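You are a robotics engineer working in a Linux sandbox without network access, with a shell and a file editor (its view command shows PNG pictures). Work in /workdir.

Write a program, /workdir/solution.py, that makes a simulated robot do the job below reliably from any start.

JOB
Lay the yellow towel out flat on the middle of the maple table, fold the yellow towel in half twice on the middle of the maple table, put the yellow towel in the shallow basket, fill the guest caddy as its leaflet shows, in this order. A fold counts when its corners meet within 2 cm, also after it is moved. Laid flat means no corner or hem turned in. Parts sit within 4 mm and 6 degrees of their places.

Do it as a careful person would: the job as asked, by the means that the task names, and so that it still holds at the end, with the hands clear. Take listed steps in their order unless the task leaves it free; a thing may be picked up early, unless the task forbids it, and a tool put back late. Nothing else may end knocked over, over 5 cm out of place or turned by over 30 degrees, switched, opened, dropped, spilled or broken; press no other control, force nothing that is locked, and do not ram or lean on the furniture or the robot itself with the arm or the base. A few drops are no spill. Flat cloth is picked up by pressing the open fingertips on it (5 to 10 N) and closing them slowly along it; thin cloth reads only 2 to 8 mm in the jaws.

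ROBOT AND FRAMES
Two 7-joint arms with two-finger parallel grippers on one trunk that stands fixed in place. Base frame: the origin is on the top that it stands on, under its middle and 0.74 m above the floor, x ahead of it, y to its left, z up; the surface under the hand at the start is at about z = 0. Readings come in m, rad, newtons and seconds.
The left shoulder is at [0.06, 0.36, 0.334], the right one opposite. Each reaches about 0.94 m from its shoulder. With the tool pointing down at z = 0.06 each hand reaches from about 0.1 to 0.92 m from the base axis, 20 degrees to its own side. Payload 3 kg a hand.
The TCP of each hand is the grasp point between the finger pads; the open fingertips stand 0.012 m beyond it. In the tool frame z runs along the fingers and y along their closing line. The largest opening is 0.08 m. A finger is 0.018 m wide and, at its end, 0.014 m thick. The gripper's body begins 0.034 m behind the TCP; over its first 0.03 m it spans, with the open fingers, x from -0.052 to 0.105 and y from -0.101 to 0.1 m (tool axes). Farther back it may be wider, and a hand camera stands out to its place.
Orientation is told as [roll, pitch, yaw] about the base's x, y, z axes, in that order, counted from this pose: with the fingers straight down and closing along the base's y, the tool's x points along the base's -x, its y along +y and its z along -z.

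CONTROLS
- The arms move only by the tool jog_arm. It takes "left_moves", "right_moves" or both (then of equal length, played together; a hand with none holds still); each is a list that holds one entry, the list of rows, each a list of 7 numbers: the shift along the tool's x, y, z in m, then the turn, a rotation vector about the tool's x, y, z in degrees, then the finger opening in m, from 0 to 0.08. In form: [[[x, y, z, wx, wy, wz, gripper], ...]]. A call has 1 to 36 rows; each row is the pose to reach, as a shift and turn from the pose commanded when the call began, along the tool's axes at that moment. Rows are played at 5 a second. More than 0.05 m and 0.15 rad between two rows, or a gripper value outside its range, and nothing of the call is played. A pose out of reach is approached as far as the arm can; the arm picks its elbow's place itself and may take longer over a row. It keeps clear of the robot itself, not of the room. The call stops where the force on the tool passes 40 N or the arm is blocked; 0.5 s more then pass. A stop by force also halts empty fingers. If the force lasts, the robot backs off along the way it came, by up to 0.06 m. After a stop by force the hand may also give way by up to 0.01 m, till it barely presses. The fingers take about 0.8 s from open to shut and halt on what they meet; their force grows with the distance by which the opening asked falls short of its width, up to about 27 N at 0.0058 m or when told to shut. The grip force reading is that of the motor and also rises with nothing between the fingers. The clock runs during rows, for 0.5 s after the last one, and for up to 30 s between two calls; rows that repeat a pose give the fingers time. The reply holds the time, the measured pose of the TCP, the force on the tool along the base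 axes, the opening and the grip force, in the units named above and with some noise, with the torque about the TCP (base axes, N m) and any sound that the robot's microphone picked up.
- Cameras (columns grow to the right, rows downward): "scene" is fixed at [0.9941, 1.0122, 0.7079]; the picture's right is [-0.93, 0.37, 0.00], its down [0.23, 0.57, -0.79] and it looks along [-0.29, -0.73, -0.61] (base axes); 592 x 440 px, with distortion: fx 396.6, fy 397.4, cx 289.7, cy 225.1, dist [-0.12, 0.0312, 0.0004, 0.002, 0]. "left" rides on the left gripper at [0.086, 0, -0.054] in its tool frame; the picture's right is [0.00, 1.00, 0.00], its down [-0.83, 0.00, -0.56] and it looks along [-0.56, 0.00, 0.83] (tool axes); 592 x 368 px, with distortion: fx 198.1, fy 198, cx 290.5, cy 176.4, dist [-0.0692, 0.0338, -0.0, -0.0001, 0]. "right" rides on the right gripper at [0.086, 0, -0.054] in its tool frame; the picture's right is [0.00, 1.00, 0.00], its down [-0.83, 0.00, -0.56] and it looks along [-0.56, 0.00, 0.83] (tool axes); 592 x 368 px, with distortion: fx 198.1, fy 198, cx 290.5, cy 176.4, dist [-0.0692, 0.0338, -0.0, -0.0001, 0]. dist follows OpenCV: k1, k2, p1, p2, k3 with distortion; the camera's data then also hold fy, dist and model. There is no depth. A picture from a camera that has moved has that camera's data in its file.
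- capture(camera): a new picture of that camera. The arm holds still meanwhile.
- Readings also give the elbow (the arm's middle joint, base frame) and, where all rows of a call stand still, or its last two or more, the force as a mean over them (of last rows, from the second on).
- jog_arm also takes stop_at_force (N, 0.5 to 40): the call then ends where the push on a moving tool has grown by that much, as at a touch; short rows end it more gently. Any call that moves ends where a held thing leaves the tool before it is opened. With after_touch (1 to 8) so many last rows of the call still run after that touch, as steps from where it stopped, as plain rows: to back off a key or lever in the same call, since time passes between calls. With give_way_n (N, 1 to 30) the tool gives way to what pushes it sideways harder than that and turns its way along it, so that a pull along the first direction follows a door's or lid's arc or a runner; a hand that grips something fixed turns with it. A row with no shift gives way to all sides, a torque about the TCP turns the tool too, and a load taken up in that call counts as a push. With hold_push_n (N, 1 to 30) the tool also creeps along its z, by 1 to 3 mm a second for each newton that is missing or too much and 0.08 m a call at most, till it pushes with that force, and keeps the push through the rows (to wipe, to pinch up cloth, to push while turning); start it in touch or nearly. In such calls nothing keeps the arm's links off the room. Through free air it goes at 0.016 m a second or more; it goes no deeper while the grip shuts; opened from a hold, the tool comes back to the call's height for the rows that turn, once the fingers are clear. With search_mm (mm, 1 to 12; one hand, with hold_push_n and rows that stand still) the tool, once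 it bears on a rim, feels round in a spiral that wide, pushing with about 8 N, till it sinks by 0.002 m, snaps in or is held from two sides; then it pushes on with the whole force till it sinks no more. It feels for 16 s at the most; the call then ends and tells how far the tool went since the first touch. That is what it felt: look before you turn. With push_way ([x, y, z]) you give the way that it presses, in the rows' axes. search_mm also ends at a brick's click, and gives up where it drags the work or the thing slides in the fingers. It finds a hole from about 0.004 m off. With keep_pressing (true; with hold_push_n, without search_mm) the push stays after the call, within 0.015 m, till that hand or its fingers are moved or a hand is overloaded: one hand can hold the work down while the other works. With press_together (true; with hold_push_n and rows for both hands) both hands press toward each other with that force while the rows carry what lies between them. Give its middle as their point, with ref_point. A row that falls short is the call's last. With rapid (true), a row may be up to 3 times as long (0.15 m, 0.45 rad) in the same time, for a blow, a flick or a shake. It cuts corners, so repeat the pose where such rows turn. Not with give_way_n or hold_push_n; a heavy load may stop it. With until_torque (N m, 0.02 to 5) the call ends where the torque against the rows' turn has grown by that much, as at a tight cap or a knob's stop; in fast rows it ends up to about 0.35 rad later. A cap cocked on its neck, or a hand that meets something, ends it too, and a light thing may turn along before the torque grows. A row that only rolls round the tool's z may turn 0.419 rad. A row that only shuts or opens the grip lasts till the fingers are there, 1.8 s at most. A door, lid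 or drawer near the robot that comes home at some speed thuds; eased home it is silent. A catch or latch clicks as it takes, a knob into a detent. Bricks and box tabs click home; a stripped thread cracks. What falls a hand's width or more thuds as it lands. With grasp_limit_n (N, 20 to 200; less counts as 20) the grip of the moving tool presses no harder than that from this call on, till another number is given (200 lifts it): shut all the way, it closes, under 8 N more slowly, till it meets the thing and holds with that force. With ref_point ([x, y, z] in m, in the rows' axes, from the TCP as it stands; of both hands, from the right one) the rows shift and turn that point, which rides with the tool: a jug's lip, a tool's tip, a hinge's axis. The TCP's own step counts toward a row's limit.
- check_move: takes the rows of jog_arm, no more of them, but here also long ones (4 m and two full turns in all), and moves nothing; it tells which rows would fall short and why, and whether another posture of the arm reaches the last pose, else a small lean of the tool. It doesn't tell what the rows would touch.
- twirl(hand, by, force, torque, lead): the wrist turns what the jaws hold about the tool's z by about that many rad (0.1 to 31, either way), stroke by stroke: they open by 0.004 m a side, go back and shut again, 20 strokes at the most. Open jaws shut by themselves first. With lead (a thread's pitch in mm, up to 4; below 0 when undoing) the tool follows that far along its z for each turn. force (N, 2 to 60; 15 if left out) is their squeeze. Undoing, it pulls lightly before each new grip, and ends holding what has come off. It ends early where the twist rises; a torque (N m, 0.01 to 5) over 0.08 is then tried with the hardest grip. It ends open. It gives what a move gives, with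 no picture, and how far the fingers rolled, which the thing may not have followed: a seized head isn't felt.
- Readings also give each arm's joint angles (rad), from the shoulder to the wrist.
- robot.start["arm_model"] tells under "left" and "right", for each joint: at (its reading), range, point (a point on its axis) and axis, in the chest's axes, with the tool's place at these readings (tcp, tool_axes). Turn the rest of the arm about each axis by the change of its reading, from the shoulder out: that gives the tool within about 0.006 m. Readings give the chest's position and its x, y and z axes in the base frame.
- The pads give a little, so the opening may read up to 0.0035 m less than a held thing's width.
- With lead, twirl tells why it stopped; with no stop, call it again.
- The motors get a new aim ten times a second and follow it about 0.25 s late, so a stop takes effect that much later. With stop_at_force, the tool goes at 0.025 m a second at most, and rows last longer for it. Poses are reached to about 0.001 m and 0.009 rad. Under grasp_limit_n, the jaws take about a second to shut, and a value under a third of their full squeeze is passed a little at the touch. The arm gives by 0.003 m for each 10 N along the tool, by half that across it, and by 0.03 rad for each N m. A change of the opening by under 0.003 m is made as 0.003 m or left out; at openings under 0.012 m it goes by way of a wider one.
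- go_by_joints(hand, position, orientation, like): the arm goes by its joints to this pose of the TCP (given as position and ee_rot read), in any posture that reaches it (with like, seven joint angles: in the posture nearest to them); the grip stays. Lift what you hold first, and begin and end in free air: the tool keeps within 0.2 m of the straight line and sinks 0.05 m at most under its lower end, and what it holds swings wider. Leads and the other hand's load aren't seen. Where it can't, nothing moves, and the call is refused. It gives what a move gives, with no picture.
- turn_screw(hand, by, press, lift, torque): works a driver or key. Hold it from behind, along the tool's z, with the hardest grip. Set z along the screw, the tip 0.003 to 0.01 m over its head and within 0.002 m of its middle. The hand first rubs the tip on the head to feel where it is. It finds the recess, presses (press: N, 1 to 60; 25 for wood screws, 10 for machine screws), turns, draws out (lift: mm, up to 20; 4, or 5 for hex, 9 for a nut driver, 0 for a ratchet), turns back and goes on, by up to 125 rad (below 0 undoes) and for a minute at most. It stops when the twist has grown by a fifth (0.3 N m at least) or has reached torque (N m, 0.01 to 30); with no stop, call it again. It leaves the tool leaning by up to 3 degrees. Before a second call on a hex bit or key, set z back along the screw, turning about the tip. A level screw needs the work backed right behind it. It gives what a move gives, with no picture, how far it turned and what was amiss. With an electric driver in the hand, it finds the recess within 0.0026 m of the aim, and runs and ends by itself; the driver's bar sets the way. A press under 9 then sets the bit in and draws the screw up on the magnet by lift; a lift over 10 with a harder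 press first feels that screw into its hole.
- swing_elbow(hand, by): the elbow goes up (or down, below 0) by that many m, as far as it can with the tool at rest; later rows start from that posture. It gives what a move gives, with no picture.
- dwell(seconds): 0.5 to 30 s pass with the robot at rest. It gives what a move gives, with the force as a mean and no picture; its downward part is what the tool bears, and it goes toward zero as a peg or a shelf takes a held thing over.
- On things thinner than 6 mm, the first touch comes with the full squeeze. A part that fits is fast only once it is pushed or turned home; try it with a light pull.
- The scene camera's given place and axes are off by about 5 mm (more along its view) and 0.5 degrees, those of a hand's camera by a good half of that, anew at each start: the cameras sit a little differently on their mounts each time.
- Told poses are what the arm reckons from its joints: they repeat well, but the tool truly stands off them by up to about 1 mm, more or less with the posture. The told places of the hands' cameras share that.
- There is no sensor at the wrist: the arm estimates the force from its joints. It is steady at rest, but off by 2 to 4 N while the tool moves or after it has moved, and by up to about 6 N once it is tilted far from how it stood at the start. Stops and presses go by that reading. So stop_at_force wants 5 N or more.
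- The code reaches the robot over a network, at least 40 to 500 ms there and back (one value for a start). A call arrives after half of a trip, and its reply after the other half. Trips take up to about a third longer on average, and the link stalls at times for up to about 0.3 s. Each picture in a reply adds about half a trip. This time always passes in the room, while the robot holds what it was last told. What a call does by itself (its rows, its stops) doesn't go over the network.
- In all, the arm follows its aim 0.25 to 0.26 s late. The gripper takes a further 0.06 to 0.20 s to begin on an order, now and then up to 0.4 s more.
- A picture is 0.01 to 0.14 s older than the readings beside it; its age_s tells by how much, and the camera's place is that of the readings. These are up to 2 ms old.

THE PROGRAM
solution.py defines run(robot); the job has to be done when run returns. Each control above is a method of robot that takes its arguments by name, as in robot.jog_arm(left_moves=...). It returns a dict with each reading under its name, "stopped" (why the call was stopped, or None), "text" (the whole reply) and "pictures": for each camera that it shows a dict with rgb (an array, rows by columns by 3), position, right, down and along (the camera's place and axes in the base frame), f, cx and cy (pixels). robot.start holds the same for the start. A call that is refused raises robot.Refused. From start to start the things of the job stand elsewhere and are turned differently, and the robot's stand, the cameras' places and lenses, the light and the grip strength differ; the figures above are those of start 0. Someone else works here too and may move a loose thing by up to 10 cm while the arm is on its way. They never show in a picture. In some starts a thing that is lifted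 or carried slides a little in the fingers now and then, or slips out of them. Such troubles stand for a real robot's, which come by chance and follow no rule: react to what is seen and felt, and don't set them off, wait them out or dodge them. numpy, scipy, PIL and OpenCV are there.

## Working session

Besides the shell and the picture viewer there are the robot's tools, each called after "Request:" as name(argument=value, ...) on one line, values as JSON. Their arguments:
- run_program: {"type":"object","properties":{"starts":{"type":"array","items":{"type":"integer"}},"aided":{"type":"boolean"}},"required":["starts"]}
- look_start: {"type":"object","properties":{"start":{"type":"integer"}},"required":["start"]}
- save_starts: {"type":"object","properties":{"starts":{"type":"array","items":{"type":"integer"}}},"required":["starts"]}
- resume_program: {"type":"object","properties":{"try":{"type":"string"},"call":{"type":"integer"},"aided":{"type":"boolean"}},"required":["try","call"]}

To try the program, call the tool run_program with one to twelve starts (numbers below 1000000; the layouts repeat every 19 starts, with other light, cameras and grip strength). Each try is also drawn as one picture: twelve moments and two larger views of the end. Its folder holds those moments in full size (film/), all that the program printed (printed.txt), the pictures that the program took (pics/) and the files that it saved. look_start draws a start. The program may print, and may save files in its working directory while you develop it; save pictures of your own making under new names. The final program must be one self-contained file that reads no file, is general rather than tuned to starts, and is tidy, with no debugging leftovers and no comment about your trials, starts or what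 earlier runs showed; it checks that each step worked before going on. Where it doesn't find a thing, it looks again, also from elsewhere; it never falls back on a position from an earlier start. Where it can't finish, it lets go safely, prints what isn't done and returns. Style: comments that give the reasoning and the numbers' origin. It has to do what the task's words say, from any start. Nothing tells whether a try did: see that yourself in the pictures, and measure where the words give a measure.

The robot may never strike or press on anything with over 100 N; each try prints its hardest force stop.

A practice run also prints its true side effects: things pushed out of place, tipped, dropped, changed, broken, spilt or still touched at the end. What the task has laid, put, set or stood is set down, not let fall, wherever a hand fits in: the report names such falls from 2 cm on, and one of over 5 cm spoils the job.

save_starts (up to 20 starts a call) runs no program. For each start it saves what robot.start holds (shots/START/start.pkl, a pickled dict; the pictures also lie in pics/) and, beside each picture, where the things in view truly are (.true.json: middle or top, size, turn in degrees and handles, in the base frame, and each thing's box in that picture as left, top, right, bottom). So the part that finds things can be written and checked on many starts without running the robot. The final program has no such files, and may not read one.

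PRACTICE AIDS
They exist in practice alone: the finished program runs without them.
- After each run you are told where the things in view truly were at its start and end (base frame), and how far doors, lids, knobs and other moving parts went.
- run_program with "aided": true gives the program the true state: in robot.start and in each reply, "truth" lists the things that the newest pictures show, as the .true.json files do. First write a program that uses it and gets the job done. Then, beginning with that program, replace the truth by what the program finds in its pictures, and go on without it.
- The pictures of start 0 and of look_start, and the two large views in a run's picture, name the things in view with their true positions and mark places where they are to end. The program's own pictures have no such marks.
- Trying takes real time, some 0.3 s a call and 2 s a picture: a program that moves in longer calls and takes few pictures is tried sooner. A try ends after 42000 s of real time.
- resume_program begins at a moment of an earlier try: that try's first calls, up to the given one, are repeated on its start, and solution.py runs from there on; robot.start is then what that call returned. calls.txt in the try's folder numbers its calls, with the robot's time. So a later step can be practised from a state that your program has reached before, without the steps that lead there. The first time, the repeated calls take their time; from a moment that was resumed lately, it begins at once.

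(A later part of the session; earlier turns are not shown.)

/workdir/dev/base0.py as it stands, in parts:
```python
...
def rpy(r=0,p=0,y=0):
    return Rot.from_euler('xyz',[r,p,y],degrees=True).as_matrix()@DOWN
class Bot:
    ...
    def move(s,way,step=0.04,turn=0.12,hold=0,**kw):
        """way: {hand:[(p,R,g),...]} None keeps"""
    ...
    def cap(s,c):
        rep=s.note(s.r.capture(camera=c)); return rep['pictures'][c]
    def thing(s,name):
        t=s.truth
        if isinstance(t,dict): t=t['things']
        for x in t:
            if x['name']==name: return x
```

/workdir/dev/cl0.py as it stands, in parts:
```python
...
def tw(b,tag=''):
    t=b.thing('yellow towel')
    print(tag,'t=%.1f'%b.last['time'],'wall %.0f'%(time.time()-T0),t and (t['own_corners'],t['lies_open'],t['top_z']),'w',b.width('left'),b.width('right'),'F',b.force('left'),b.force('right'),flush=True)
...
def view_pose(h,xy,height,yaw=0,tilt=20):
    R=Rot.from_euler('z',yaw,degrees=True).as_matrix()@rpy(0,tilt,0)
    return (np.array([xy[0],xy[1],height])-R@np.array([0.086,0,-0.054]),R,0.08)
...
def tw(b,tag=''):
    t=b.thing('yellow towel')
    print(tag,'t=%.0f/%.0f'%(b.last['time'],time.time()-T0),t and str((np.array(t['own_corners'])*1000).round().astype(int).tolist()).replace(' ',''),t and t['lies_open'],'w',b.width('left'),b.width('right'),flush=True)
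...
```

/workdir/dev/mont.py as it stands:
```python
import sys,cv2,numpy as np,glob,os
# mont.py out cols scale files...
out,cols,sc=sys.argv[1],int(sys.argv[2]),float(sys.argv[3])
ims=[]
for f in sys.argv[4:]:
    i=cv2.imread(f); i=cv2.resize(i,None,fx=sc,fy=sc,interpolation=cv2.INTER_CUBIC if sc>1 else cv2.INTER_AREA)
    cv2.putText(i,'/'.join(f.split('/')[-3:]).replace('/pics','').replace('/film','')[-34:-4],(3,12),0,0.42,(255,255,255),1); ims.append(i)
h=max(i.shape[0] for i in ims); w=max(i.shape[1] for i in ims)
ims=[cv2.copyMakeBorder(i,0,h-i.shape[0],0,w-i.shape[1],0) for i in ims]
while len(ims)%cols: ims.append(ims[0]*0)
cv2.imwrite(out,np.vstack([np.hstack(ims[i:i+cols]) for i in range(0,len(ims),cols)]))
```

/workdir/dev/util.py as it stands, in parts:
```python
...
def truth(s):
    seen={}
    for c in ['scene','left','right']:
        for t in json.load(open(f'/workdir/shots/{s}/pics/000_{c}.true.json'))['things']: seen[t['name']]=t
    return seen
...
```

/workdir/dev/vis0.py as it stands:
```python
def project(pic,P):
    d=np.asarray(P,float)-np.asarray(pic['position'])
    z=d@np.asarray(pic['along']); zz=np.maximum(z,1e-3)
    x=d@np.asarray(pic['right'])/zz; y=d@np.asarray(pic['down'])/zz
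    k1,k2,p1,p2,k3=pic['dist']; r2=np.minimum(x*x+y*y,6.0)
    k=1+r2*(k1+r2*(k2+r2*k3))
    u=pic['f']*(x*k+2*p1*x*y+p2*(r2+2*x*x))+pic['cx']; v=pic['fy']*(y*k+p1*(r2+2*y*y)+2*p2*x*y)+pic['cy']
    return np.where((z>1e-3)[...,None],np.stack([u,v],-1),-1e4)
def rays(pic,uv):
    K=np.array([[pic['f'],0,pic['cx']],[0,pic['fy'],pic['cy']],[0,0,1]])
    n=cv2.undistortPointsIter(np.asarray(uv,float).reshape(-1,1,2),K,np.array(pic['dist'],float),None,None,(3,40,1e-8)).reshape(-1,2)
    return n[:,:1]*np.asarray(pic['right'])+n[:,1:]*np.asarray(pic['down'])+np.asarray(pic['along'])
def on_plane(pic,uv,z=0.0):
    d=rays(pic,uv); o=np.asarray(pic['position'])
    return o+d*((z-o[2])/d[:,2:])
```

Request:
resume_program(try="033_start11", call=109, aided=true)

```text
start 11: the program ran to its end; ended at 227 s after 11 calls; force stops 0; side effects: none; picture: runs/036_start11/film.png
truly, at the start (base frame, m): yellow towel middle [0.537, 0.279, 0.022], its own corners [[0.521, 0.218, 0.003], [0.447, 0.337, 0.004], [0.51, 0.342, 0.041], [0.593, 0.185, 0.003]], 29% lying open; middle of the maple table top [0.46, 0.28, 0.0], turned 90.0 degrees; towel basket top [0.489, 0.637, 0.008], turned 93.0 degrees; bamboo guest caddy middle [0.644, -0.125, 0.008], turned 87.0 degrees; mini shampoo middle [0.403, -0.013, 0.043], turned 95.0 degrees; mini lotion middle [0.418, -0.168, 0.043], turned 95.0 degrees; mini body wash middle [0.408, -0.062, 0.043], turned 95.0 degrees; votive candle middle [0.413, -0.115, 0.025], turned 95.0 degrees; round guest dish middle [0.474, -0.02, 0.015], turned 95.0 degrees; guest cup middle [0.486, -0.149, 0.039], turned 95.0 degrees; round guest soap middle [0.482, -0.086, 0.015], turned 95.0 degrees; gray toiletry tray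 middle [0.447, -0.087, 0.007], turned 95.0 degrees; shallow basket middle [0.489, 0.637, 0.023], turned 93.0 degrees
truly, at the end (base frame, m): yellow towel middle [0.482, 0.665, 0.021], its own corners [[0.389, 0.598, 0.017], [0.385, 0.594, 0.011], [0.381, 0.615, 0.033], [0.388, 0.597, 0.027]], 26% lying open; middle of the maple table top [0.46, 0.28, 0.0], turned 90.0 degrees; towel basket top [0.489, 0.637, 0.008], turned 93.0 degrees; bamboo guest caddy middle [0.644, -0.125, 0.008], turned 87.0 degrees; mini shampoo middle [0.403, -0.013, 0.043], turned 95.0 degrees; mini lotion middle [0.418, -0.168, 0.043], turned 95.0 degrees; mini body wash middle [0.408, -0.062, 0.043], turned 95.0 degrees; votive candle middle [0.413, -0.115, 0.025], turned 95.0 degrees; round guest dish middle [0.474, -0.02, 0.015], turned 95.0 degrees; guest cup middle [0.486, -0.149, 0.039], turned 95.0 degrees; round guest soap middle [0.482, -0.086, 0.015], turned 95.0 degrees; shallow basket middle [0.489, 0.637, 0.023], turned 93.0 degrees; gray toiletry tray middle [0.447, -0.087, 0.007], turned 95.0 degrees; small towel tub middle [0.321, 0.912, 0.023], turned 83.0 degrees; guest caddy leaflet middle [0.215, 0.01, 0.133], turned 98.0 degrees; red t-shirt middle [0.347, -0.361, 0.036], its own corners (two of the hem, then the upper outer ends) [[0.426, -0.357, 0.005], [0.354, -0.365, 0.005], [0.298, -0.263, 0.005], [0.402, -0.438, 0.005]], the middle of its top edge [0.263, -0.338, 0.009], 20% lying open
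over t=220/66 [[390,500,52],[384,500,45],[383,507,68],[388,499,59]] 0.16 w 0.0089 0.0448
touch t=222/108 [[386,581,17],[381,582,11],[384,572,30],[384,578,22]] 0.14 w 0.0089 0.0448
in t=224/167 [[390,598,17],[387,594,11],[384,612,33],[390,597,27]] 0.22 w 0.0089 0.0448
end t=226/200 [[389,598,17],[385,594,11],[381,615,33],[388,597,27]] 0.26 w 0.0795 0.0448
```

```bash
cd /workdir; tail -12 runs/036_start11/calls.txt | tr '\n' ';'; cat > dev/e27.py <<'E'
def run2(robot):
    b=Bot(robot); tw(b)
    xb,yb=0.489,0.637
    b.move({'left':[([xb,yb-0.003,0.08],None,None)]},step=0.02); tw(b,'a')
    b.move({'left':[([xb,yb+0.015,0.05],None,None)]},step=0.02); tw(b,'b')
    b.move({'left':[([xb,yb+0.03,0.036],None,None)]},step=0.02); b.cap('left'); tw(b,'in')
    b.move({'left':[([xb,yb+0.04,0.04],None,0.055),([xb,yb+0.04,0.11],None,0.055),view_pose('left',[xb-0.1,yb-0.03],0.16)]},turn=0.14); b.cap('left'); tw(b,'end')
E
cat dev/base0.py dev/vis0.py dev/cl0.py dev/kin0.py dev/e27.py > solution.py
```

```text
109 215.7 s capture;110 219.8 s jog_arm;111 220.0 s capture;112 221.5 s jog_arm;113 221.6 s capture;114 221.9 s capture;115 224.0 s jog_arm;116 224.1 s capture;117 224.3 s capture;118 226.3 s jog_arm;119 226.5 s capture;120 226.7 s capture;
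```

Request:
resume_program(try="036_start11", call=114, aided=true)

```text
start 11: the program ran to its end; ended at 228 s after 11 calls; force stops 0; side effects: none; picture: runs/037_start11/film.png
truly, at the start (base frame, m): yellow towel middle [0.537, 0.279, 0.022], its own corners [[0.521, 0.218, 0.003], [0.447, 0.337, 0.004], [0.51, 0.342, 0.041], [0.593, 0.185, 0.003]], 29% lying open; middle of the maple table top [0.46, 0.28, 0.0], turned 90.0 degrees; towel basket top [0.489, 0.637, 0.008], turned 93.0 degrees; bamboo guest caddy middle [0.644, -0.125, 0.008], turned 87.0 degrees; mini shampoo middle [0.403, -0.013, 0.043], turned 95.0 degrees; mini lotion middle [0.418, -0.168, 0.043], turned 95.0 degrees; mini body wash middle [0.408, -0.062, 0.043], turned 95.0 degrees; votive candle middle [0.413, -0.115, 0.025], turned 95.0 degrees; round guest dish middle [0.474, -0.02, 0.015], turned 95.0 degrees; guest cup middle [0.486, -0.149, 0.039], turned 95.0 degrees; round guest soap middle [0.482, -0.086, 0.015], turned 95.0 degrees; gray toiletry tray middle [0.447, -0.087, 0.007], turned 95.0 degrees; shallow basket middle [0.489, 0.637, 0.023], turned 93.0 degrees
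truly, at the end (base frame, m): yellow towel middle [0.482, 0.637, 0.022], its own corners [[0.385, 0.579, 0.017], [0.38, 0.578, 0.011], [0.378, 0.588, 0.032], [0.383, 0.577, 0.028]], 25% lying open; middle of the maple table top [0.46, 0.28, 0.0], turned 90.0 degrees; towel basket top [0.489, 0.637, 0.008], turned 93.0 degrees; bamboo guest caddy middle [0.644, -0.125, 0.008], turned 87.0 degrees; mini shampoo middle [0.403, -0.013, 0.043], turned 95.0 degrees; mini lotion middle [0.418, -0.168, 0.043], turned 95.0 degrees; mini body wash middle [0.408, -0.062, 0.043], turned 95.0 degrees; votive candle middle [0.413, -0.115, 0.025], turned 95.0 degrees; round guest dish middle [0.474, -0.02, 0.015], turned 95.0 degrees; guest cup middle [0.486, -0.149, 0.039], turned 95.0 degrees; round guest soap middle [0.482, -0.086, 0.015], turned 95.0 degrees; shallow basket middle [0.489, 0.637, 0.023], turned 93.0 degrees; gray toiletry tray middle [0.447, -0.087, 0.007], turned 95.0 degrees; small towel tub middle [0.321, 0.912, 0.023], turned 83.0 degrees; guest caddy leaflet middle [0.215, 0.01, 0.133], turned 98.0 degrees; red t-shirt middle [0.347, -0.361, 0.036], its own corners (two of the hem, then the upper outer ends) [[0.426, -0.357, 0.005], [0.354, -0.365, 0.005], [0.298, -0.263, 0.005], [0.402, -0.438, 0.005]], the middle of its top edge [0.263, -0.338, 0.009], 20% lying open
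 t=222/4 [[386,581,17],[381,582,11],[384,572,30],[384,578,22]] 0.14 w 0.0089 0.0448
a t=223/24 [[385,582,17],[380,582,11],[383,577,29],[384,579,23]] 0.17 w 0.0089 0.0448
b t=224/44 [[385,582,17],[380,581,11],[383,581,33],[384,579,27]] 0.2 w 0.0089 0.0448
in t=226/70 [[385,581,17],[381,580,11],[380,591,33],[384,579,29]] 0.22 w 0.0089 0.0448
end t=228/95 [[385,579,17],[380,578,11],[378,588,32],[383,577,28]] 0.25 w 0.0799 0.0448
```

```bash
cd /workdir; cat > dev/d1.py <<'E'
def run2(robot):
    b=Bot(robot); seen={}
    def cap(h):
        b.cap(h); t=b.truth['things'] if isinstance(b.truth,dict) else b.truth
        for x in t: seen[x['name']]=x
    cap('scene')
    y=b.thing('middle of the maple table')['top'][1]
    b.move({'left':[view_pose('left',[0.48,y+0.22],0.45,0,15)],'right':[view_pose('right',[0.48,y-0.30],0.42,0,10)]},turn=0.14,step=0.048)
    cap('left'); cap('right')
    T=np.array(seen['gray toiletry tray']['centre']); C=np.array(seen['bamboo guest caddy']['centre']); B=np.array(seen['shallow basket']['centre'])
    M=(T+C)/2
    b.move({'left':[view_pose('left',[B[0]-0.03,B[1]],0.28,0,20)],'right':[([M[0],M[1],0.2],rpy(0,0,0),0.08)]},turn=0.14,step=0.048); cap('left'); cap('right')
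    for yaw in(90,180):
        b.move({'right':[(None,rpy(0,0,yaw),None)]},turn=0.4); cap('right')
    b.move({'right':[([C[0],C[1],0.15],None,None)]}); cap('right')
    b.move({'right':[([T[0],T[1],0.19],None,None)]}); cap('right')
    b.move({'right':[(None,rpy(0,0,90),None),(None,rpy(0,0,0),None)]},turn=0.4); cap('right')
    b.move({'right':[([C[0],C[1],0.15],None,None)]}); cap('right')
    json.dump(seen,open('seen.json','w'))
E
cat dev/base0.py dev/vis0.py dev/cl0.py dev/kin0.py dev/d1.py > solution.py
```

```text
(no output)
```

Request:
run_program(starts=[190,191,192,193,194,195,196,197,198,199], aided=true)

```text
start 190: the program ran to its end; ended at 18 s after 19 calls; force stops 0; side effects: none; picture: runs/038_start190/film.png
truly, at the start (base frame, m): yellow towel middle [0.537, 0.179, 0.022], its own corners [[0.521, 0.118, 0.003], [0.447, 0.237, 0.004], [0.51, 0.242, 0.041], [0.593, 0.085, 0.003]], 29% lying open; middle of the maple table top [0.46, 0.18, 0.0], turned 90.0 degrees; towel basket top [0.507, 0.483, 0.008], turned 110.0 degrees; bamboo guest caddy middle [0.648, -0.106, 0.008], turned -94.0 degrees; mini shampoo middle [0.406, -0.099, 0.043], turned 91.0 degrees; mini lotion middle [0.408, -0.255, 0.043], turned 91.0 degrees; mini body wash middle [0.406, -0.149, 0.043], turned 91.0 degrees; votive candle middle [0.407, -0.202, 0.025], turned 91.0 degrees; round guest dish middle [0.476, -0.112, 0.015], turned 91.0 degrees; guest cup middle [0.478, -0.242, 0.039], turned 91.0 degrees; round guest soap middle [0.479, -0.179, 0.015], turned 91.0 degrees; shallow basket middle [0.507, 0.483, 0.023], turned 110.0 degrees; gray toiletry tray middle [0.444, -0.177, 0.007], turned 91.0 degrees
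truly, at the end (base frame, m): yellow towel middle [0.537, 0.179, 0.022], its own corners [[0.521, 0.118, 0.003], [0.447, 0.237, 0.004], [0.51, 0.242, 0.041], [0.593, 0.085, 0.003]], 29% lying open; middle of the maple table top [0.46, 0.18, 0.0], turned 90.0 degrees; towel basket top [0.507, 0.483, 0.008], turned 110.0 degrees; bamboo guest caddy middle [0.648, -0.106, 0.008], turned -94.0 degrees; mini shampoo middle [0.406, -0.099, 0.043], turned 91.0 degrees; mini lotion middle [0.408, -0.255, 0.043], turned 91.0 degrees; mini body wash middle [0.406, -0.149, 0.043], turned 91.0 degrees; votive candle middle [0.407, -0.202, 0.025], turned 91.0 degrees; round guest dish middle [0.476, -0.112, 0.015], turned 91.0 degrees; guest cup middle [0.478, -0.242, 0.039], turned 91.0 degrees; round guest soap middle [0.479, -0.179, 0.015], turned 91.0 degrees; shallow basket middle [0.507, 0.483, 0.023], turned 110.0 degrees; gray toiletry tray middle [0.444, -0.177, 0.007], turned 91.0 degrees; small towel tub middle [0.312, 0.791, 0.023], turned 102.0 degrees

start 191: the program ran to its end; ended at 22 s after 19 calls; force stops 0; side effects: none; picture: runs/038_start191/film.png
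truly, at the start (base frame, m): yellow towel middle [0.537, 0.279, 0.022], its own corners [[0.521, 0.218, 0.003], [0.447, 0.337, 0.004], [0.51, 0.342, 0.041], [0.593, 0.185, 0.003]], 29% lying open; middle of the maple table top [0.46, 0.28, 0.0], turned 90.0 degrees; towel basket top [0.512, 0.521, 0.008], turned 81.0 degrees; bamboo guest caddy middle [0.651, 0.011, 0.008], turned 82.0 degrees; mini shampoo middle [0.433, -0.015, 0.043], turned 78.0 degrees; mini lotion middle [0.401, -0.168, 0.043], turned 78.0 degrees; mini body wash middle [0.423, -0.064, 0.043], turned 78.0 degrees; votive candle middle [0.412, -0.116, 0.025], turned 78.0 degrees; round guest dish middle [0.498, -0.043, 0.015], turned 78.0 degrees; guest cup middle [0.472, -0.17, 0.039], turned 78.0 degrees; round guest soap middle [0.487, -0.109, 0.015], turned 78.0 degrees; shallow basket middle [0.512, 0.521, 0.023], turned 81.0 degrees; gray toiletry tray middle [0.453, -0.099, 0.007], turned 78.0 degrees; guest caddy leaflet middle [0.201, 0.006, 0.133], turned 78.0 degrees
truly, at the end (base frame, m): yellow towel middle [0.537, 0.279, 0.022], its own corners [[0.521, 0.218, 0.003], [0.447, 0.337, 0.004], [0.51, 0.342, 0.041], [0.593, 0.185, 0.003]], 29% lying open; middle of the maple table top [0.46, 0.28, 0.0], turned 90.0 degrees; towel basket top [0.512, 0.521, 0.008], turned 81.0 degrees; bamboo guest caddy middle [0.651, 0.011, 0.008], turned 82.0 degrees; mini shampoo middle [0.433, -0.015, 0.043], turned 78.0 degrees; mini lotion middle [0.401, -0.168, 0.043], turned 78.0 degrees; mini body wash middle [0.423, -0.064, 0.043], turned 78.0 degrees; votive candle middle [0.412, -0.116, 0.025], turned 78.0 degrees; round guest dish middle [0.498, -0.043, 0.015], turned 78.0 degrees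; guest cup middle [0.472, -0.17, 0.039], turned 78.0 degrees; round guest soap middle [0.487, -0.109, 0.015], turned 78.0 degrees; shallow basket middle [0.512, 0.521, 0.023], turned 81.0 degrees; gray toiletry tray middle [0.453, -0.099, 0.007], turned 78.0 degrees; small towel tub middle [0.456, 0.842, 0.023], turned 76.0 degrees; guest caddy leaflet middle [0.201, 0.006, 0.133], turned 78.0 degrees

start 192: the program ran to its end; ended at 18 s after 19 calls; force stops 0; side effects: none; picture: runs/038_start192/film.png
truly, at the start (base frame, m): yellow towel middle [0.537, 0.279, 0.022], its own corners [[0.521, 0.218, 0.003], [0.447, 0.337, 0.004], [0.51, 0.342, 0.041], [0.593, 0.185, 0.003]], 29% lying open; middle of the maple table top [0.46, 0.28, 0.0], turned 90.0 degrees; towel basket top [0.494, 0.623, 0.008], turned 108.0 degrees; bamboo guest caddy middle [0.632, -0.13, 0.008], turned -99.0 degrees; mini shampoo middle [0.415, 0.006, 0.043], turned 90.0 degrees; mini lotion middle [0.415, -0.15, 0.043], turned 90.0 degrees; mini body wash middle [0.415, -0.044, 0.043], turned 90.0 degrees; votive candle middle [0.415, -0.097, 0.025], turned 90.0 degrees; round guest dish middle [0.485, -0.008, 0.015], turned 90.0 degrees; guest cup middle [0.485, -0.138, 0.039], turned 90.0 degrees; round guest soap middle [0.487, -0.075, 0.015], turned 90.0 degrees; gray toiletry tray middle [0.452, -0.072, 0.007], turned 90.0 degrees; shallow basket middle [0.494, 0.623, 0.023], turned 108.0 degrees; guest caddy leaflet middle [0.216, 0.035, 0.133], turned 98.0 degrees; red t-shirt middle [0.347, -0.361, 0.036], its own corners (two of the hem, then the upper outer ends) [[0.426, -0.357, 0.005], [0.354, -0.365, 0.005], [0.298, -0.263, 0.005], [0.402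, -0.438, 0.005]], the middle of its top edge [0.263, -0.338, 0.009], 20% lying open
truly, at the end (base frame, m): yellow towel middle [0.537, 0.279, 0.022], its own corners [[0.521, 0.218, 0.003], [0.447, 0.337, 0.004], [0.51, 0.342, 0.041], [0.593, 0.185, 0.003]], 29% lying open; middle of the maple table top [0.46, 0.28, 0.0], turned 90.0 degrees; towel basket top [0.494, 0.623, 0.008], turned 108.0 degrees; bamboo guest caddy middle [0.632, -0.13, 0.008], turned -99.0 degrees; mini shampoo middle [0.415, 0.006, 0.043], turned 90.0 degrees; mini lotion middle [0.415, -0.15, 0.043], turned 90.0 degrees; mini body wash middle [0.415, -0.044, 0.043], turned 90.0 degrees; votive candle middle [0.415, -0.097, 0.025], turned 90.0 degrees; round guest dish middle [0.485, -0.008, 0.015], turned 90.0 degrees; guest cup middle [0.485, -0.138, 0.039], turned 90.0 degrees; round guest soap middle [0.487, -0.075, 0.015], turned 90.0 degrees; shallow basket middle [0.494, 0.623, 0.023], turned 108.0 degrees; gray toiletry tray middle [0.452, -0.072, 0.007], turned 90.0 degrees; red t-shirt middle [0.347, -0.361, 0.036], its own corners (two of the hem, then the upper outer ends) [[0.426, -0.357, 0.005], [0.354, -0.365, 0.005], [0.298, -0.263, 0.005], [0.402, -0.438, 0.005]], the middle of its top edge [0.263, -0.338, 0.009], 20% lying open; small wash tub middle [0.35, -0.352, 0.023], turned 90.0 degrees; small towel tub middle [0.34, 0.907, 0.023], turned 87.0 degrees

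start 193: the program ran to its end; ended at 19 s after 19 calls; force stops 0; side effects: none; picture: runs/038_start193/film.png
truly, at the start (base frame, m): yellow towel middle [0.537, 0.179, 0.022], its own corners [[0.521, 0.118, 0.003], [0.447, 0.237, 0.004], [0.51, 0.242, 0.041], [0.593, 0.085, 0.003]], 29% lying open; middle of the maple table top [0.46, 0.18, 0.0], turned 90.0 degrees; towel basket top [0.534, 0.545, 0.008], turned 103.0 degrees; bamboo guest caddy middle [0.636, -0.131, 0.008], turned -83.0 degrees; mini shampoo middle [0.419, -0.094, 0.043], turned 93.0 degrees; mini lotion middle [0.427, -0.25, 0.043], turned 93.0 degrees; mini body wash middle [0.422, -0.144, 0.043], turned 93.0 degrees; votive candle middle [0.425, -0.197, 0.025], turned 93.0 degrees; round guest dish middle [0.49, -0.105, 0.015], turned 93.0 degrees; guest cup middle [0.497, -0.235, 0.039], turned 93.0 degrees; round guest soap middle [0.495, -0.172, 0.015], turned 93.0 degrees; gray toiletry tray middle [0.46, -0.17, 0.007], turned 93.0 degrees; shallow basket middle [0.534, 0.545, 0.023], turned 103.0 degrees; red t-shirt middle [0.347, -0.461, 0.036], its own corners (two of the hem, then the upper outer ends) [[0.426, -0.457, 0.005], [0.354, -0.465, 0.005], [0.298, -0.363, 0.005], [0.402, -0.538, 0.005]], the middle of its top edge [0.263, -0.438, 0.009], 20% lying open
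truly, at the end (base frame, m): yellow towel middle [0.537, 0.179, 0.022], its own corners [[0.521, 0.118, 0.003], [0.447, 0.237, 0.004], [0.51, 0.242, 0.041], [0.593, 0.085, 0.003]], 29% lying open; middle of the maple table top [0.46, 0.18, 0.0], turned 90.0 degrees; towel basket top [0.534, 0.545, 0.008], turned 103.0 degrees; bamboo guest caddy middle [0.636, -0.131, 0.008], turned -83.0 degrees; mini shampoo middle [0.419, -0.094, 0.043], turned 93.0 degrees; mini body wash middle [0.422, -0.144, 0.043], turned 93.0 degrees; votive candle middle [0.425, -0.197, 0.025], turned 93.0 degrees; round guest dish middle [0.49, -0.105, 0.015], turned 93.0 degrees; guest cup middle [0.497, -0.235, 0.039], turned 93.0 degrees; round guest soap middle [0.495, -0.172, 0.015], turned 93.0 degrees; shallow basket middle [0.534, 0.545, 0.023], turned 103.0 degrees; gray toiletry tray middle [0.46, -0.17, 0.007], turned 93.0 degrees; small towel tub middle [0.35, 0.814, 0.023], turned 90.0 degrees; guest caddy leaflet middle [0.198, -0.076, 0.133], turned 98.0 degrees

start 194: the program ran to its end; ended at 19 s after 19 calls; force stops 0; side effects: none; picture: runs/038_start194/film.png
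truly, at the start (base frame, m): yellow towel middle [0.537, 0.229, 0.022], its own corners [[0.521, 0.168, 0.003], [0.447, 0.287, 0.004], [0.51, 0.292, 0.041], [0.593, 0.135, 0.003]], 29% lying open; middle of the maple table top [0.46, 0.23, 0.0], turned 90.0 degrees; towel basket top [0.522, 0.573, 0.008], turned 80.0 degrees; bamboo guest caddy middle [0.633, -0.095, 0.008], turned 95.0 degrees; mini shampoo middle [0.404, -0.067, 0.043], turned 96.0 degrees; mini lotion middle [0.421, -0.222, 0.043], turned 96.0 degrees; mini body wash middle [0.41, -0.117, 0.043], turned 96.0 degrees; votive candle middle [0.415, -0.169, 0.025], turned 96.0 degrees; round guest dish middle [0.475, -0.073, 0.015], turned 96.0 degrees; guest cup middle [0.49, -0.202, 0.039], turned 96.0 degrees; round guest soap middle [0.485, -0.14, 0.015], turned 96.0 degrees; shallow basket middle [0.522, 0.573, 0.023], turned 80.0 degrees; gray toiletry tray middle [0.45, -0.14, 0.007], turned 96.0 degrees; guest caddy leaflet middle [0.217, -0.022, 0.133], turned 92.0 degrees
truly, at the end (base frame, m): yellow towel middle [0.537, 0.229, 0.022], its own corners [[0.521, 0.168, 0.003], [0.447, 0.287, 0.004], [0.51, 0.292, 0.041], [0.593, 0.135, 0.003]], 29% lying open; middle of the maple table top [0.46, 0.23, 0.0], turned 90.0 degrees; towel basket top [0.522, 0.573, 0.008], turned 80.0 degrees; bamboo guest caddy middle [0.633, -0.095, 0.008], turned 95.0 degrees; mini shampoo middle [0.404, -0.067, 0.043], turned 96.0 degrees; mini lotion middle [0.421, -0.222, 0.043], turned 96.0 degrees; mini body wash middle [0.41, -0.117, 0.043], turned 96.0 degrees; votive candle middle [0.415, -0.169, 0.025], turned 96.0 degrees; round guest dish middle [0.475, -0.073, 0.015], turned 96.0 degrees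; guest cup middle [0.49, -0.202, 0.039], turned 96.0 degrees; round guest soap middle [0.485, -0.14, 0.015], turned 96.0 degrees; shallow basket middle [0.522, 0.573, 0.023], turned 80.0 degrees; gray toiletry tray middle [0.45, -0.14, 0.007], turned 96.0 degrees; small towel tub middle [0.397, 0.875, 0.023], turned 90.0 degrees; guest caddy leaflet middle [0.217, -0.022, 0.133], turned 92.0 degrees; red t-shirt middle [0.347, -0.411, 0.036], its own corners (two of the hem, then the upper outer ends) [[0.426, -0.407, 0.005], [0.354, -0.415, 0.005], [0.298, -0.313, 0.005], [0.402, -0.488, 0.005]], the middle of its top edge [0.263, -0.388, 0.009], 20% lying open

start 195: the program crashed; ended at 0 s after 2 calls; force stops 0; side effects: none; picture: runs/038_start195/film.png
truly, at the start (base frame, m): yellow towel middle [0.537, 0.329, 0.022], its own corners [[0.521, 0.268, 0.003], [0.447, 0.387, 0.004], [0.51, 0.392, 0.041], [0.593, 0.235, 0.003]], 29% lying open; middle of the maple table top [0.46, 0.33, 0.0], turned 90.0 degrees; towel basket top [0.484, 0.58, 0.008], turned 95.0 degrees; bamboo guest caddy middle [0.635, 0.047, 0.008], turned -103.0 degrees; mini shampoo middle [0.402, 0.048, 0.043], turned 95.0 degrees; mini lotion middle [0.414, -0.107, 0.043], turned 95.0 degrees; mini body wash middle [0.406, -0.002, 0.043], turned 95.0 degrees; votive candle middle [0.41, -0.055, 0.025], turned 95.0 degrees; round guest dish middle [0.473, 0.04, 0.015], turned 95.0 degrees; guest cup middle [0.483, -0.09, 0.039], turned 95.0 degrees; round guest soap middle [0.48, -0.027, 0.015], turned 95.0 degrees; shallow basket middle [0.484, 0.58, 0.023], turned 95.0 degrees; gray toiletry tray middle [0.445, -0.027, 0.007], turned 95.0 degrees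; red t-shirt middle [0.347, -0.311, 0.036], its own corners (two of the hem, then the upper outer ends) [[0.426, -0.307, 0.005], [0.354, -0.315, 0.005], [0.298, -0.213, 0.005], [0.402, -0.388, 0.005]], the middle of its top edge [0.263, -0.288, 0.009], 20% lying open
truly, at the end (base frame, m): yellow towel middle [0.537, 0.329, 0.022], its own corners [[0.521, 0.268, 0.003], [0.447, 0.387, 0.004], [0.51, 0.392, 0.041], [0.593, 0.235, 0.003]], 29% lying open; middle of the maple table top [0.46, 0.33, 0.0], turned 90.0 degrees; towel basket top [0.484, 0.58, 0.008], turned 95.0 degrees; bamboo guest caddy middle [0.635, 0.047, 0.008], turned -103.0 degrees; mini shampoo middle [0.402, 0.048, 0.043], turned 95.0 degrees; mini lotion middle [0.414, -0.107, 0.043], turned 95.0 degrees; mini body wash middle [0.406, -0.002, 0.043], turned 95.0 degrees; votive candle middle [0.41, -0.055, 0.025], turned 95.0 degrees; round guest dish middle [0.473, 0.04, 0.015], turned 95.0 degrees; guest cup middle [0.483, -0.09, 0.039], turned 95.0 degrees; round guest soap middle [0.48, -0.027, 0.015], turned 95.0 degrees; shallow basket middle [0.484, 0.58, 0.023], turned 95.0 degrees; gray toiletry tray middle [0.445, -0.027, 0.007], turned 95.0 degrees; red t-shirt middle [0.347, -0.311, 0.036], its own corners (two of the hem, then the upper outer ends) [[0.426, -0.307, 0.005], [0.354, -0.315, 0.005], [0.298, -0.213, 0.005], [0.402, -0.388, 0.005]], the middle of its top edge [0.263, -0.288, 0.009], 20% lying open
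Traceback (most recent call last):
  File "solution.py", line 259, in run
    try: run2(robot)
         ~~~~^^^^^^^
  File "solution.py", line 314, in run2
    b.move({'left':[view_pose('left',[0.48,y+0.22],0.45,0,15)],'right':[view_pose('right',[0.48,y-0.30],0.42,0,10)]},turn=0.14,step=0.048)
    ~~~~~~^^^^^^^^^^^^^^^^^^^^^^^^^^^^^^^^^^^^^^^^^^^^^^^^^^^^^^^^^^^^^^^^^^^^^^^^^^^^^^^^^^^^^^^^^^^^^^^^^^^^^^^^^^^^^^^^^^^^^^^^^^^^^^^^
  File "solution.py", line 49, in move
    return s.play(paths,**kw)
           ~~~~~~^^^^^^^^^^^^
  File "solution.py", line 28, in play
    rep=s.note(s.r.jog_arm(**{h+'_moves':[s.rows(h,p[i:i+36])] for h,p in paths.items()},**kw))
               ~~~~~~~~~~~^^^^^^^^^^^^^^^^^^^^^^^^^^^^^^^^^^^^^^^^^^^^^^^^^^^^^^^^^^^^^^^^^^^^
Refused: 0.08006666666666667 is not a number from 0 to 0.08

start 196: the program ran to its end; ended at 16 s after 19 calls; force stops 0; side effects: none; picture: runs/038_start196/film.png
truly, at the start (base frame, m): yellow towel middle [0.537, 0.079, 0.022], its own corners [[0.521, 0.018, 0.003], [0.447, 0.137, 0.004], [0.51, 0.142, 0.041], [0.593, -0.015, 0.003]], 29% lying open; middle of the maple table top [0.46, 0.08, 0.0], turned 90.0 degrees; towel basket top [0.529, 0.389, 0.008], turned 107.0 degrees; bamboo guest caddy middle [0.64, -0.317, 0.008], turned -95.0 degrees; mini shampoo middle [0.408, -0.192, 0.043], turned 90.0 degrees; mini lotion middle [0.408, -0.348, 0.043], turned 90.0 degrees; mini body wash middle [0.408, -0.242, 0.043], turned 90.0 degrees; votive candle middle [0.408, -0.295, 0.025], turned 90.0 degrees; round guest dish middle [0.478, -0.206, 0.015], turned 90.0 degrees; guest cup middle [0.478, -0.336, 0.039], turned 90.0 degrees; round guest soap middle [0.48, -0.273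, 0.015], turned 90.0 degrees; gray toiletry tray middle [0.445, -0.27, 0.007], turned 90.0 degrees; guest caddy leaflet middle [0.247, -0.148, 0.133], turned 87.0 degrees; shallow basket middle [0.529, 0.389, 0.023], turned 107.0 degrees; red t-shirt middle [0.347, -0.561, 0.036], its own corners (two of the hem, then the upper outer ends) [[0.426, -0.557, 0.005], [0.354, -0.565, 0.005], [0.298, -0.463, 0.005], [0.402, -0.638, 0.005]], the middle of its top edge [0.263, -0.538, 0.009], 20% lying open; small wash tub middle [0.35, -0.552, 0.023], turned 90.0 degrees
truly, at the end (base frame, m): yellow towel middle [0.537, 0.079, 0.022], its own corners [[0.521, 0.018, 0.003], [0.447, 0.137, 0.004], [0.51, 0.142, 0.041], [0.593, -0.015, 0.003]], 29% lying open; middle of the maple table top [0.46, 0.08, 0.0], turned 90.0 degrees; towel basket top [0.529, 0.389, 0.008], turned 107.0 degrees; bamboo guest caddy middle [0.64, -0.317, 0.008], turned -95.0 degrees; mini lotion middle [0.408, -0.348, 0.043], turned 90.0 degrees; mini body wash middle [0.408, -0.242, 0.043], turned 90.0 degrees; votive candle middle [0.408, -0.295, 0.025], turned 90.0 degrees; guest cup middle [0.478, -0.336, 0.039], turned 90.0 degrees; shallow basket middle [0.529, 0.389, 0.023], turned 107.0 degrees; gray toiletry tray middle [0.445, -0.27, 0.007], turned 90.0 degrees; red t-shirt middle [0.347, -0.561, 0.036], its own corners (two of the hem, then the upper outer ends) [[0.426, -0.557, 0.005], [0.354, -0.565, 0.005], [0.298, -0.463, 0.005], [0.402, -0.638, 0.005]], the middle of its top edge [0.263, -0.538, 0.009], 20% lying open; small wash tub middle [0.35, -0.552, 0.023], turned 90.0 degrees; guest caddy leaflet middle [0.247, -0.148, 0.133], turned 87.0 degrees; small towel tub middle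 [0.281, 0.68, 0.023], turned 91.0 degrees

start 197: the program ran to its end; ended at 13 s after 19 calls; force stops 0; side effects: none; picture: runs/038_start197/film.png
truly, at the start (base frame, m): yellow towel middle [0.537, 0.179, 0.022], its own corners [[0.521, 0.118, 0.003], [0.447, 0.237, 0.004], [0.51, 0.242, 0.041], [0.593, 0.085, 0.003]], 29% lying open; middle of the maple table top [0.46, 0.18, 0.0], turned 90.0 degrees; towel basket top [0.478, 0.44, 0.008], turned 95.0 degrees; bamboo guest caddy middle [0.606, -0.073, 0.008], turned 88.0 degrees; mini shampoo middle [0.408, -0.092, 0.043], turned 90.0 degrees; mini lotion middle [0.408, -0.248, 0.043], turned 90.0 degrees; mini body wash middle [0.408, -0.142, 0.043], turned 90.0 degrees; votive candle middle [0.408, -0.195, 0.025], turned 90.0 degrees; round guest dish middle [0.478, -0.106, 0.015], turned 90.0 degrees; guest cup middle [0.478, -0.236, 0.039], turned 90.0 degrees; round guest soap middle [0.48, -0.173, 0.015], turned 90.0 degrees; gray toiletry tray middle [0.445, -0.17, 0.007], turned 90.0 degrees; shallow basket middle [0.478, 0.44, 0.023], turned 95.0 degrees; red t-shirt middle [0.347, -0.461, 0.036], its own corners (two of the hem, then the upper outer ends) [[0.426, -0.457, 0.005], [0.354, -0.465, 0.005], [0.298, -0.363, 0.005], [0.402, -0.538, 0.005]], the middle of its top edge [0.263, -0.438, 0.009], 20% lying open
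truly, at the end (base frame, m): yellow towel middle [0.537, 0.179, 0.022], its own corners [[0.521, 0.118, 0.003], [0.447, 0.237, 0.004], [0.51, 0.242, 0.041], [0.593, 0.085, 0.003]], 29% lying open; middle of the maple table top [0.46, 0.18, 0.0], turned 90.0 degrees; towel basket top [0.478, 0.44, 0.008], turned 95.0 degrees; bamboo guest caddy middle [0.606, -0.073, 0.008], turned 88.0 degrees; mini shampoo middle [0.408, -0.092, 0.043], turned 90.0 degrees; mini lotion middle [0.408, -0.248, 0.043], turned 90.0 degrees; mini body wash middle [0.408, -0.142, 0.043], turned 90.0 degrees; votive candle middle [0.408, -0.195, 0.025], turned 90.0 degrees; round guest dish middle [0.478, -0.106, 0.015], turned 90.0 degrees; guest cup middle [0.478, -0.236, 0.039], turned 90.0 degrees; round guest soap middle [0.48, -0.173, 0.015], turned 90.0 degrees; shallow basket middle [0.478, 0.44, 0.023], turned 95.0 degrees; gray toiletry tray middle [0.445, -0.17, 0.007], turned 90.0 degrees; small towel tub middle [0.377, 0.74, 0.023], turned 80.0 degrees; guest caddy leaflet middle [0.207, -0.089, 0.133], turned 90.0 degrees

start 198: the program ran to its end; ended at 21 s after 19 calls; force stops 0; side effects: none; picture: runs/038_start198/film.png
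truly, at the start (base frame, m): yellow towel middle [0.537, 0.179, 0.022], its own corners [[0.521, 0.118, 0.003], [0.447, 0.237, 0.004], [0.508, 0.241, 0.041], [0.594, 0.086, 0.003]], 29% lying open; middle of the maple table top [0.46, 0.18, 0.0], turned 90.0 degrees; towel basket top [0.499, 0.412, 0.008], turned 100.0 degrees; bamboo guest caddy middle [0.655, -0.199, 0.008], turned -104.0 degrees; mini shampoo middle [0.421, -0.107, 0.043], turned 82.0 degrees; mini lotion middle [0.4, -0.261, 0.043], turned 82.0 degrees; mini body wash middle [0.414, -0.156, 0.043], turned 82.0 degrees; votive candle middle [0.407, -0.209, 0.025], turned 82.0 degrees; round guest dish middle [0.488, -0.13, 0.015], turned 82.0 degrees; guest cup middle [0.471, -0.259, 0.039], turned 82.0 degrees; round guest soap middle [0.481, -0.196, 0.015], turned 82.0 degrees; gray toiletry tray middle [0.447, -0.189, 0.007], turned 82.0 degrees; shallow basket middle [0.499, 0.412, 0.023], turned 100.0 degrees; guest caddy leaflet middle [0.211, -0.046, 0.133], turned 97.0 degrees; red t-shirt middle [0.347, -0.461, 0.036], its own corners (two of the hem, then the upper outer ends) [[0.426, -0.457, 0.005], [0.354, -0.465, 0.005], [0.298, -0.363, 0.005], [0.402, -0.538, 0.005]], the middle of its top edge [0.263, -0.438, 0.009], 20% lying open; small wash tub middle [0.35, -0.452, 0.023], turned 90.0 degrees
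truly, at the end (base frame, m): yellow towel middle [0.537, 0.179, 0.022], its own corners [[0.521, 0.118, 0.003], [0.447, 0.237, 0.004], [0.508, 0.241, 0.041], [0.594, 0.086, 0.003]], 29% lying open; middle of the maple table top [0.46, 0.18, 0.0], turned 90.0 degrees; towel basket top [0.499, 0.412, 0.008], turned 100.0 degrees; bamboo guest caddy middle [0.655, -0.199, 0.008], turned -104.0 degrees; mini lotion middle [0.4, -0.261, 0.043], turned 82.0 degrees; mini body wash middle [0.414, -0.156, 0.043], turned 82.0 degrees; votive candle middle [0.407, -0.209, 0.025], turned 82.0 degrees; guest cup middle [0.471, -0.259, 0.039], turned 82.0 degrees; round guest soap middle [0.481, -0.196, 0.015], turned 82.0 degrees; shallow basket middle [0.499, 0.412, 0.023], turned 100.0 degrees; gray toiletry tray middle [0.447, -0.189, 0.007], turned 82.0 degrees; red t-shirt middle [0.347, -0.461, 0.036], its own corners (two of the hem, then the upper outer ends) [[0.426, -0.457, 0.005], [0.354, -0.465, 0.005], [0.298, -0.363, 0.005], [0.402, -0.538, 0.005]], the middle of its top edge [0.263, -0.438, 0.009], 20% lying open; small wash tub middle [0.35, -0.452, 0.023], turned 90.0 degrees; small towel tub middle [0.336, 0.762, 0.023], turned 65.0 degrees

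start 199: the program ran to its end; ended at 16 s after 19 calls; force stops 0; side effects: none; picture: runs/038_start199/film.png
truly, at the start (base frame, m): yellow towel middle [0.537, 0.329, 0.022], its own corners [[0.521, 0.268, 0.003], [0.447, 0.387, 0.004], [0.51, 0.392, 0.041], [0.593, 0.235, 0.003]], 29% lying open; middle of the maple table top [0.46, 0.33, 0.0], turned 90.0 degrees; towel basket top [0.531, 0.569, 0.008], turned 88.0 degrees; bamboo guest caddy middle [0.631, -0.008, 0.008], turned 100.0 degrees; mini shampoo middle [0.405, 0.054, 0.043], turned 95.0 degrees; mini lotion middle [0.418, -0.101, 0.043], turned 95.0 degrees; mini body wash middle [0.409, 0.005, 0.043], turned 95.0 degrees; votive candle middle [0.414, -0.048, 0.025], turned 95.0 degrees; round guest dish middle [0.476, 0.047, 0.015], turned 95.0 degrees; guest cup middle [0.487, -0.083, 0.039], turned 95.0 degrees; round guest soap middle [0.484, -0.02, 0.015], turned 95.0 degrees; shallow basket middle [0.531, 0.569, 0.023], turned 88.0 degrees; gray toiletry tray middle [0.448, -0.02, 0.007], turned 95.0 degrees
truly, at the end (base frame, m): yellow towel middle [0.537, 0.329, 0.022], its own corners [[0.521, 0.268, 0.003], [0.447, 0.387, 0.004], [0.51, 0.392, 0.041], [0.593, 0.235, 0.003]], 29% lying open; middle of the maple table top [0.46, 0.33, 0.0], turned 90.0 degrees; towel basket top [0.531, 0.569, 0.008], turned 88.0 degrees; bamboo guest caddy middle [0.631, -0.008, 0.008], turned 100.0 degrees; mini shampoo middle [0.405, 0.054, 0.043], turned 95.0 degrees; mini lotion middle [0.418, -0.101, 0.043], turned 95.0 degrees; mini body wash middle [0.409, 0.005, 0.043], turned 95.0 degrees; votive candle middle [0.414, -0.048, 0.025], turned 95.0 degrees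; round guest dish middle [0.476, 0.047, 0.015], turned 95.0 degrees; guest cup middle [0.487, -0.083, 0.039], turned 95.0 degrees; round guest soap middle [0.484, -0.02, 0.015], turned 95.0 degrees; shallow basket middle [0.531, 0.569, 0.023], turned 88.0 degrees; gray toiletry tray middle [0.448, -0.02, 0.007], turned 95.0 degrees; guest caddy leaflet middle [0.21, 0.07, 0.133], turned 98.0 degrees; red t-shirt middle [0.347, -0.311, 0.036], its own corners (two of the hem, then the upper outer ends) [[0.426, -0.307, 0.005], [0.354, -0.315, 0.005], [0.298, -0.213, 0.005], [0.402, -0.388, 0.005]], the middle of its top edge [0.263, -0.288, 0.009], 20% lying open; small wash tub middle [0.35, -0.302, 0.023], turned 90.0 degrees
```

```bash
cd /workdir; ls runs/038_start190 runs/038_start190/pics | tr '\n' ' '; python3 dev/mont.py v/a.png 3 1 $(ls runs/038_start199/pics/*.png | grep -v scene | tail -10 | head -9)
```

```text
runs/038_start190: calls.txt film film.png pics printed.txt seen.json solution.py  runs/038_start190/pics: 000_left.json 000_left.png 000_right.json 000_right.png 000_scene.json 000_scene.png 001_scene.json 001_scene.png 003_left.json 003_left.png 004_right.json 004_right.png 006_left.json 006_left.png 007_right.json 007_right.png 010_right.json 010_right.png 012_right.json 012_right.png 014_right.json 014_right.png 017_right.json 017_right.png 019_right.json 019_right.png 022_right.json 022_right.png 
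```

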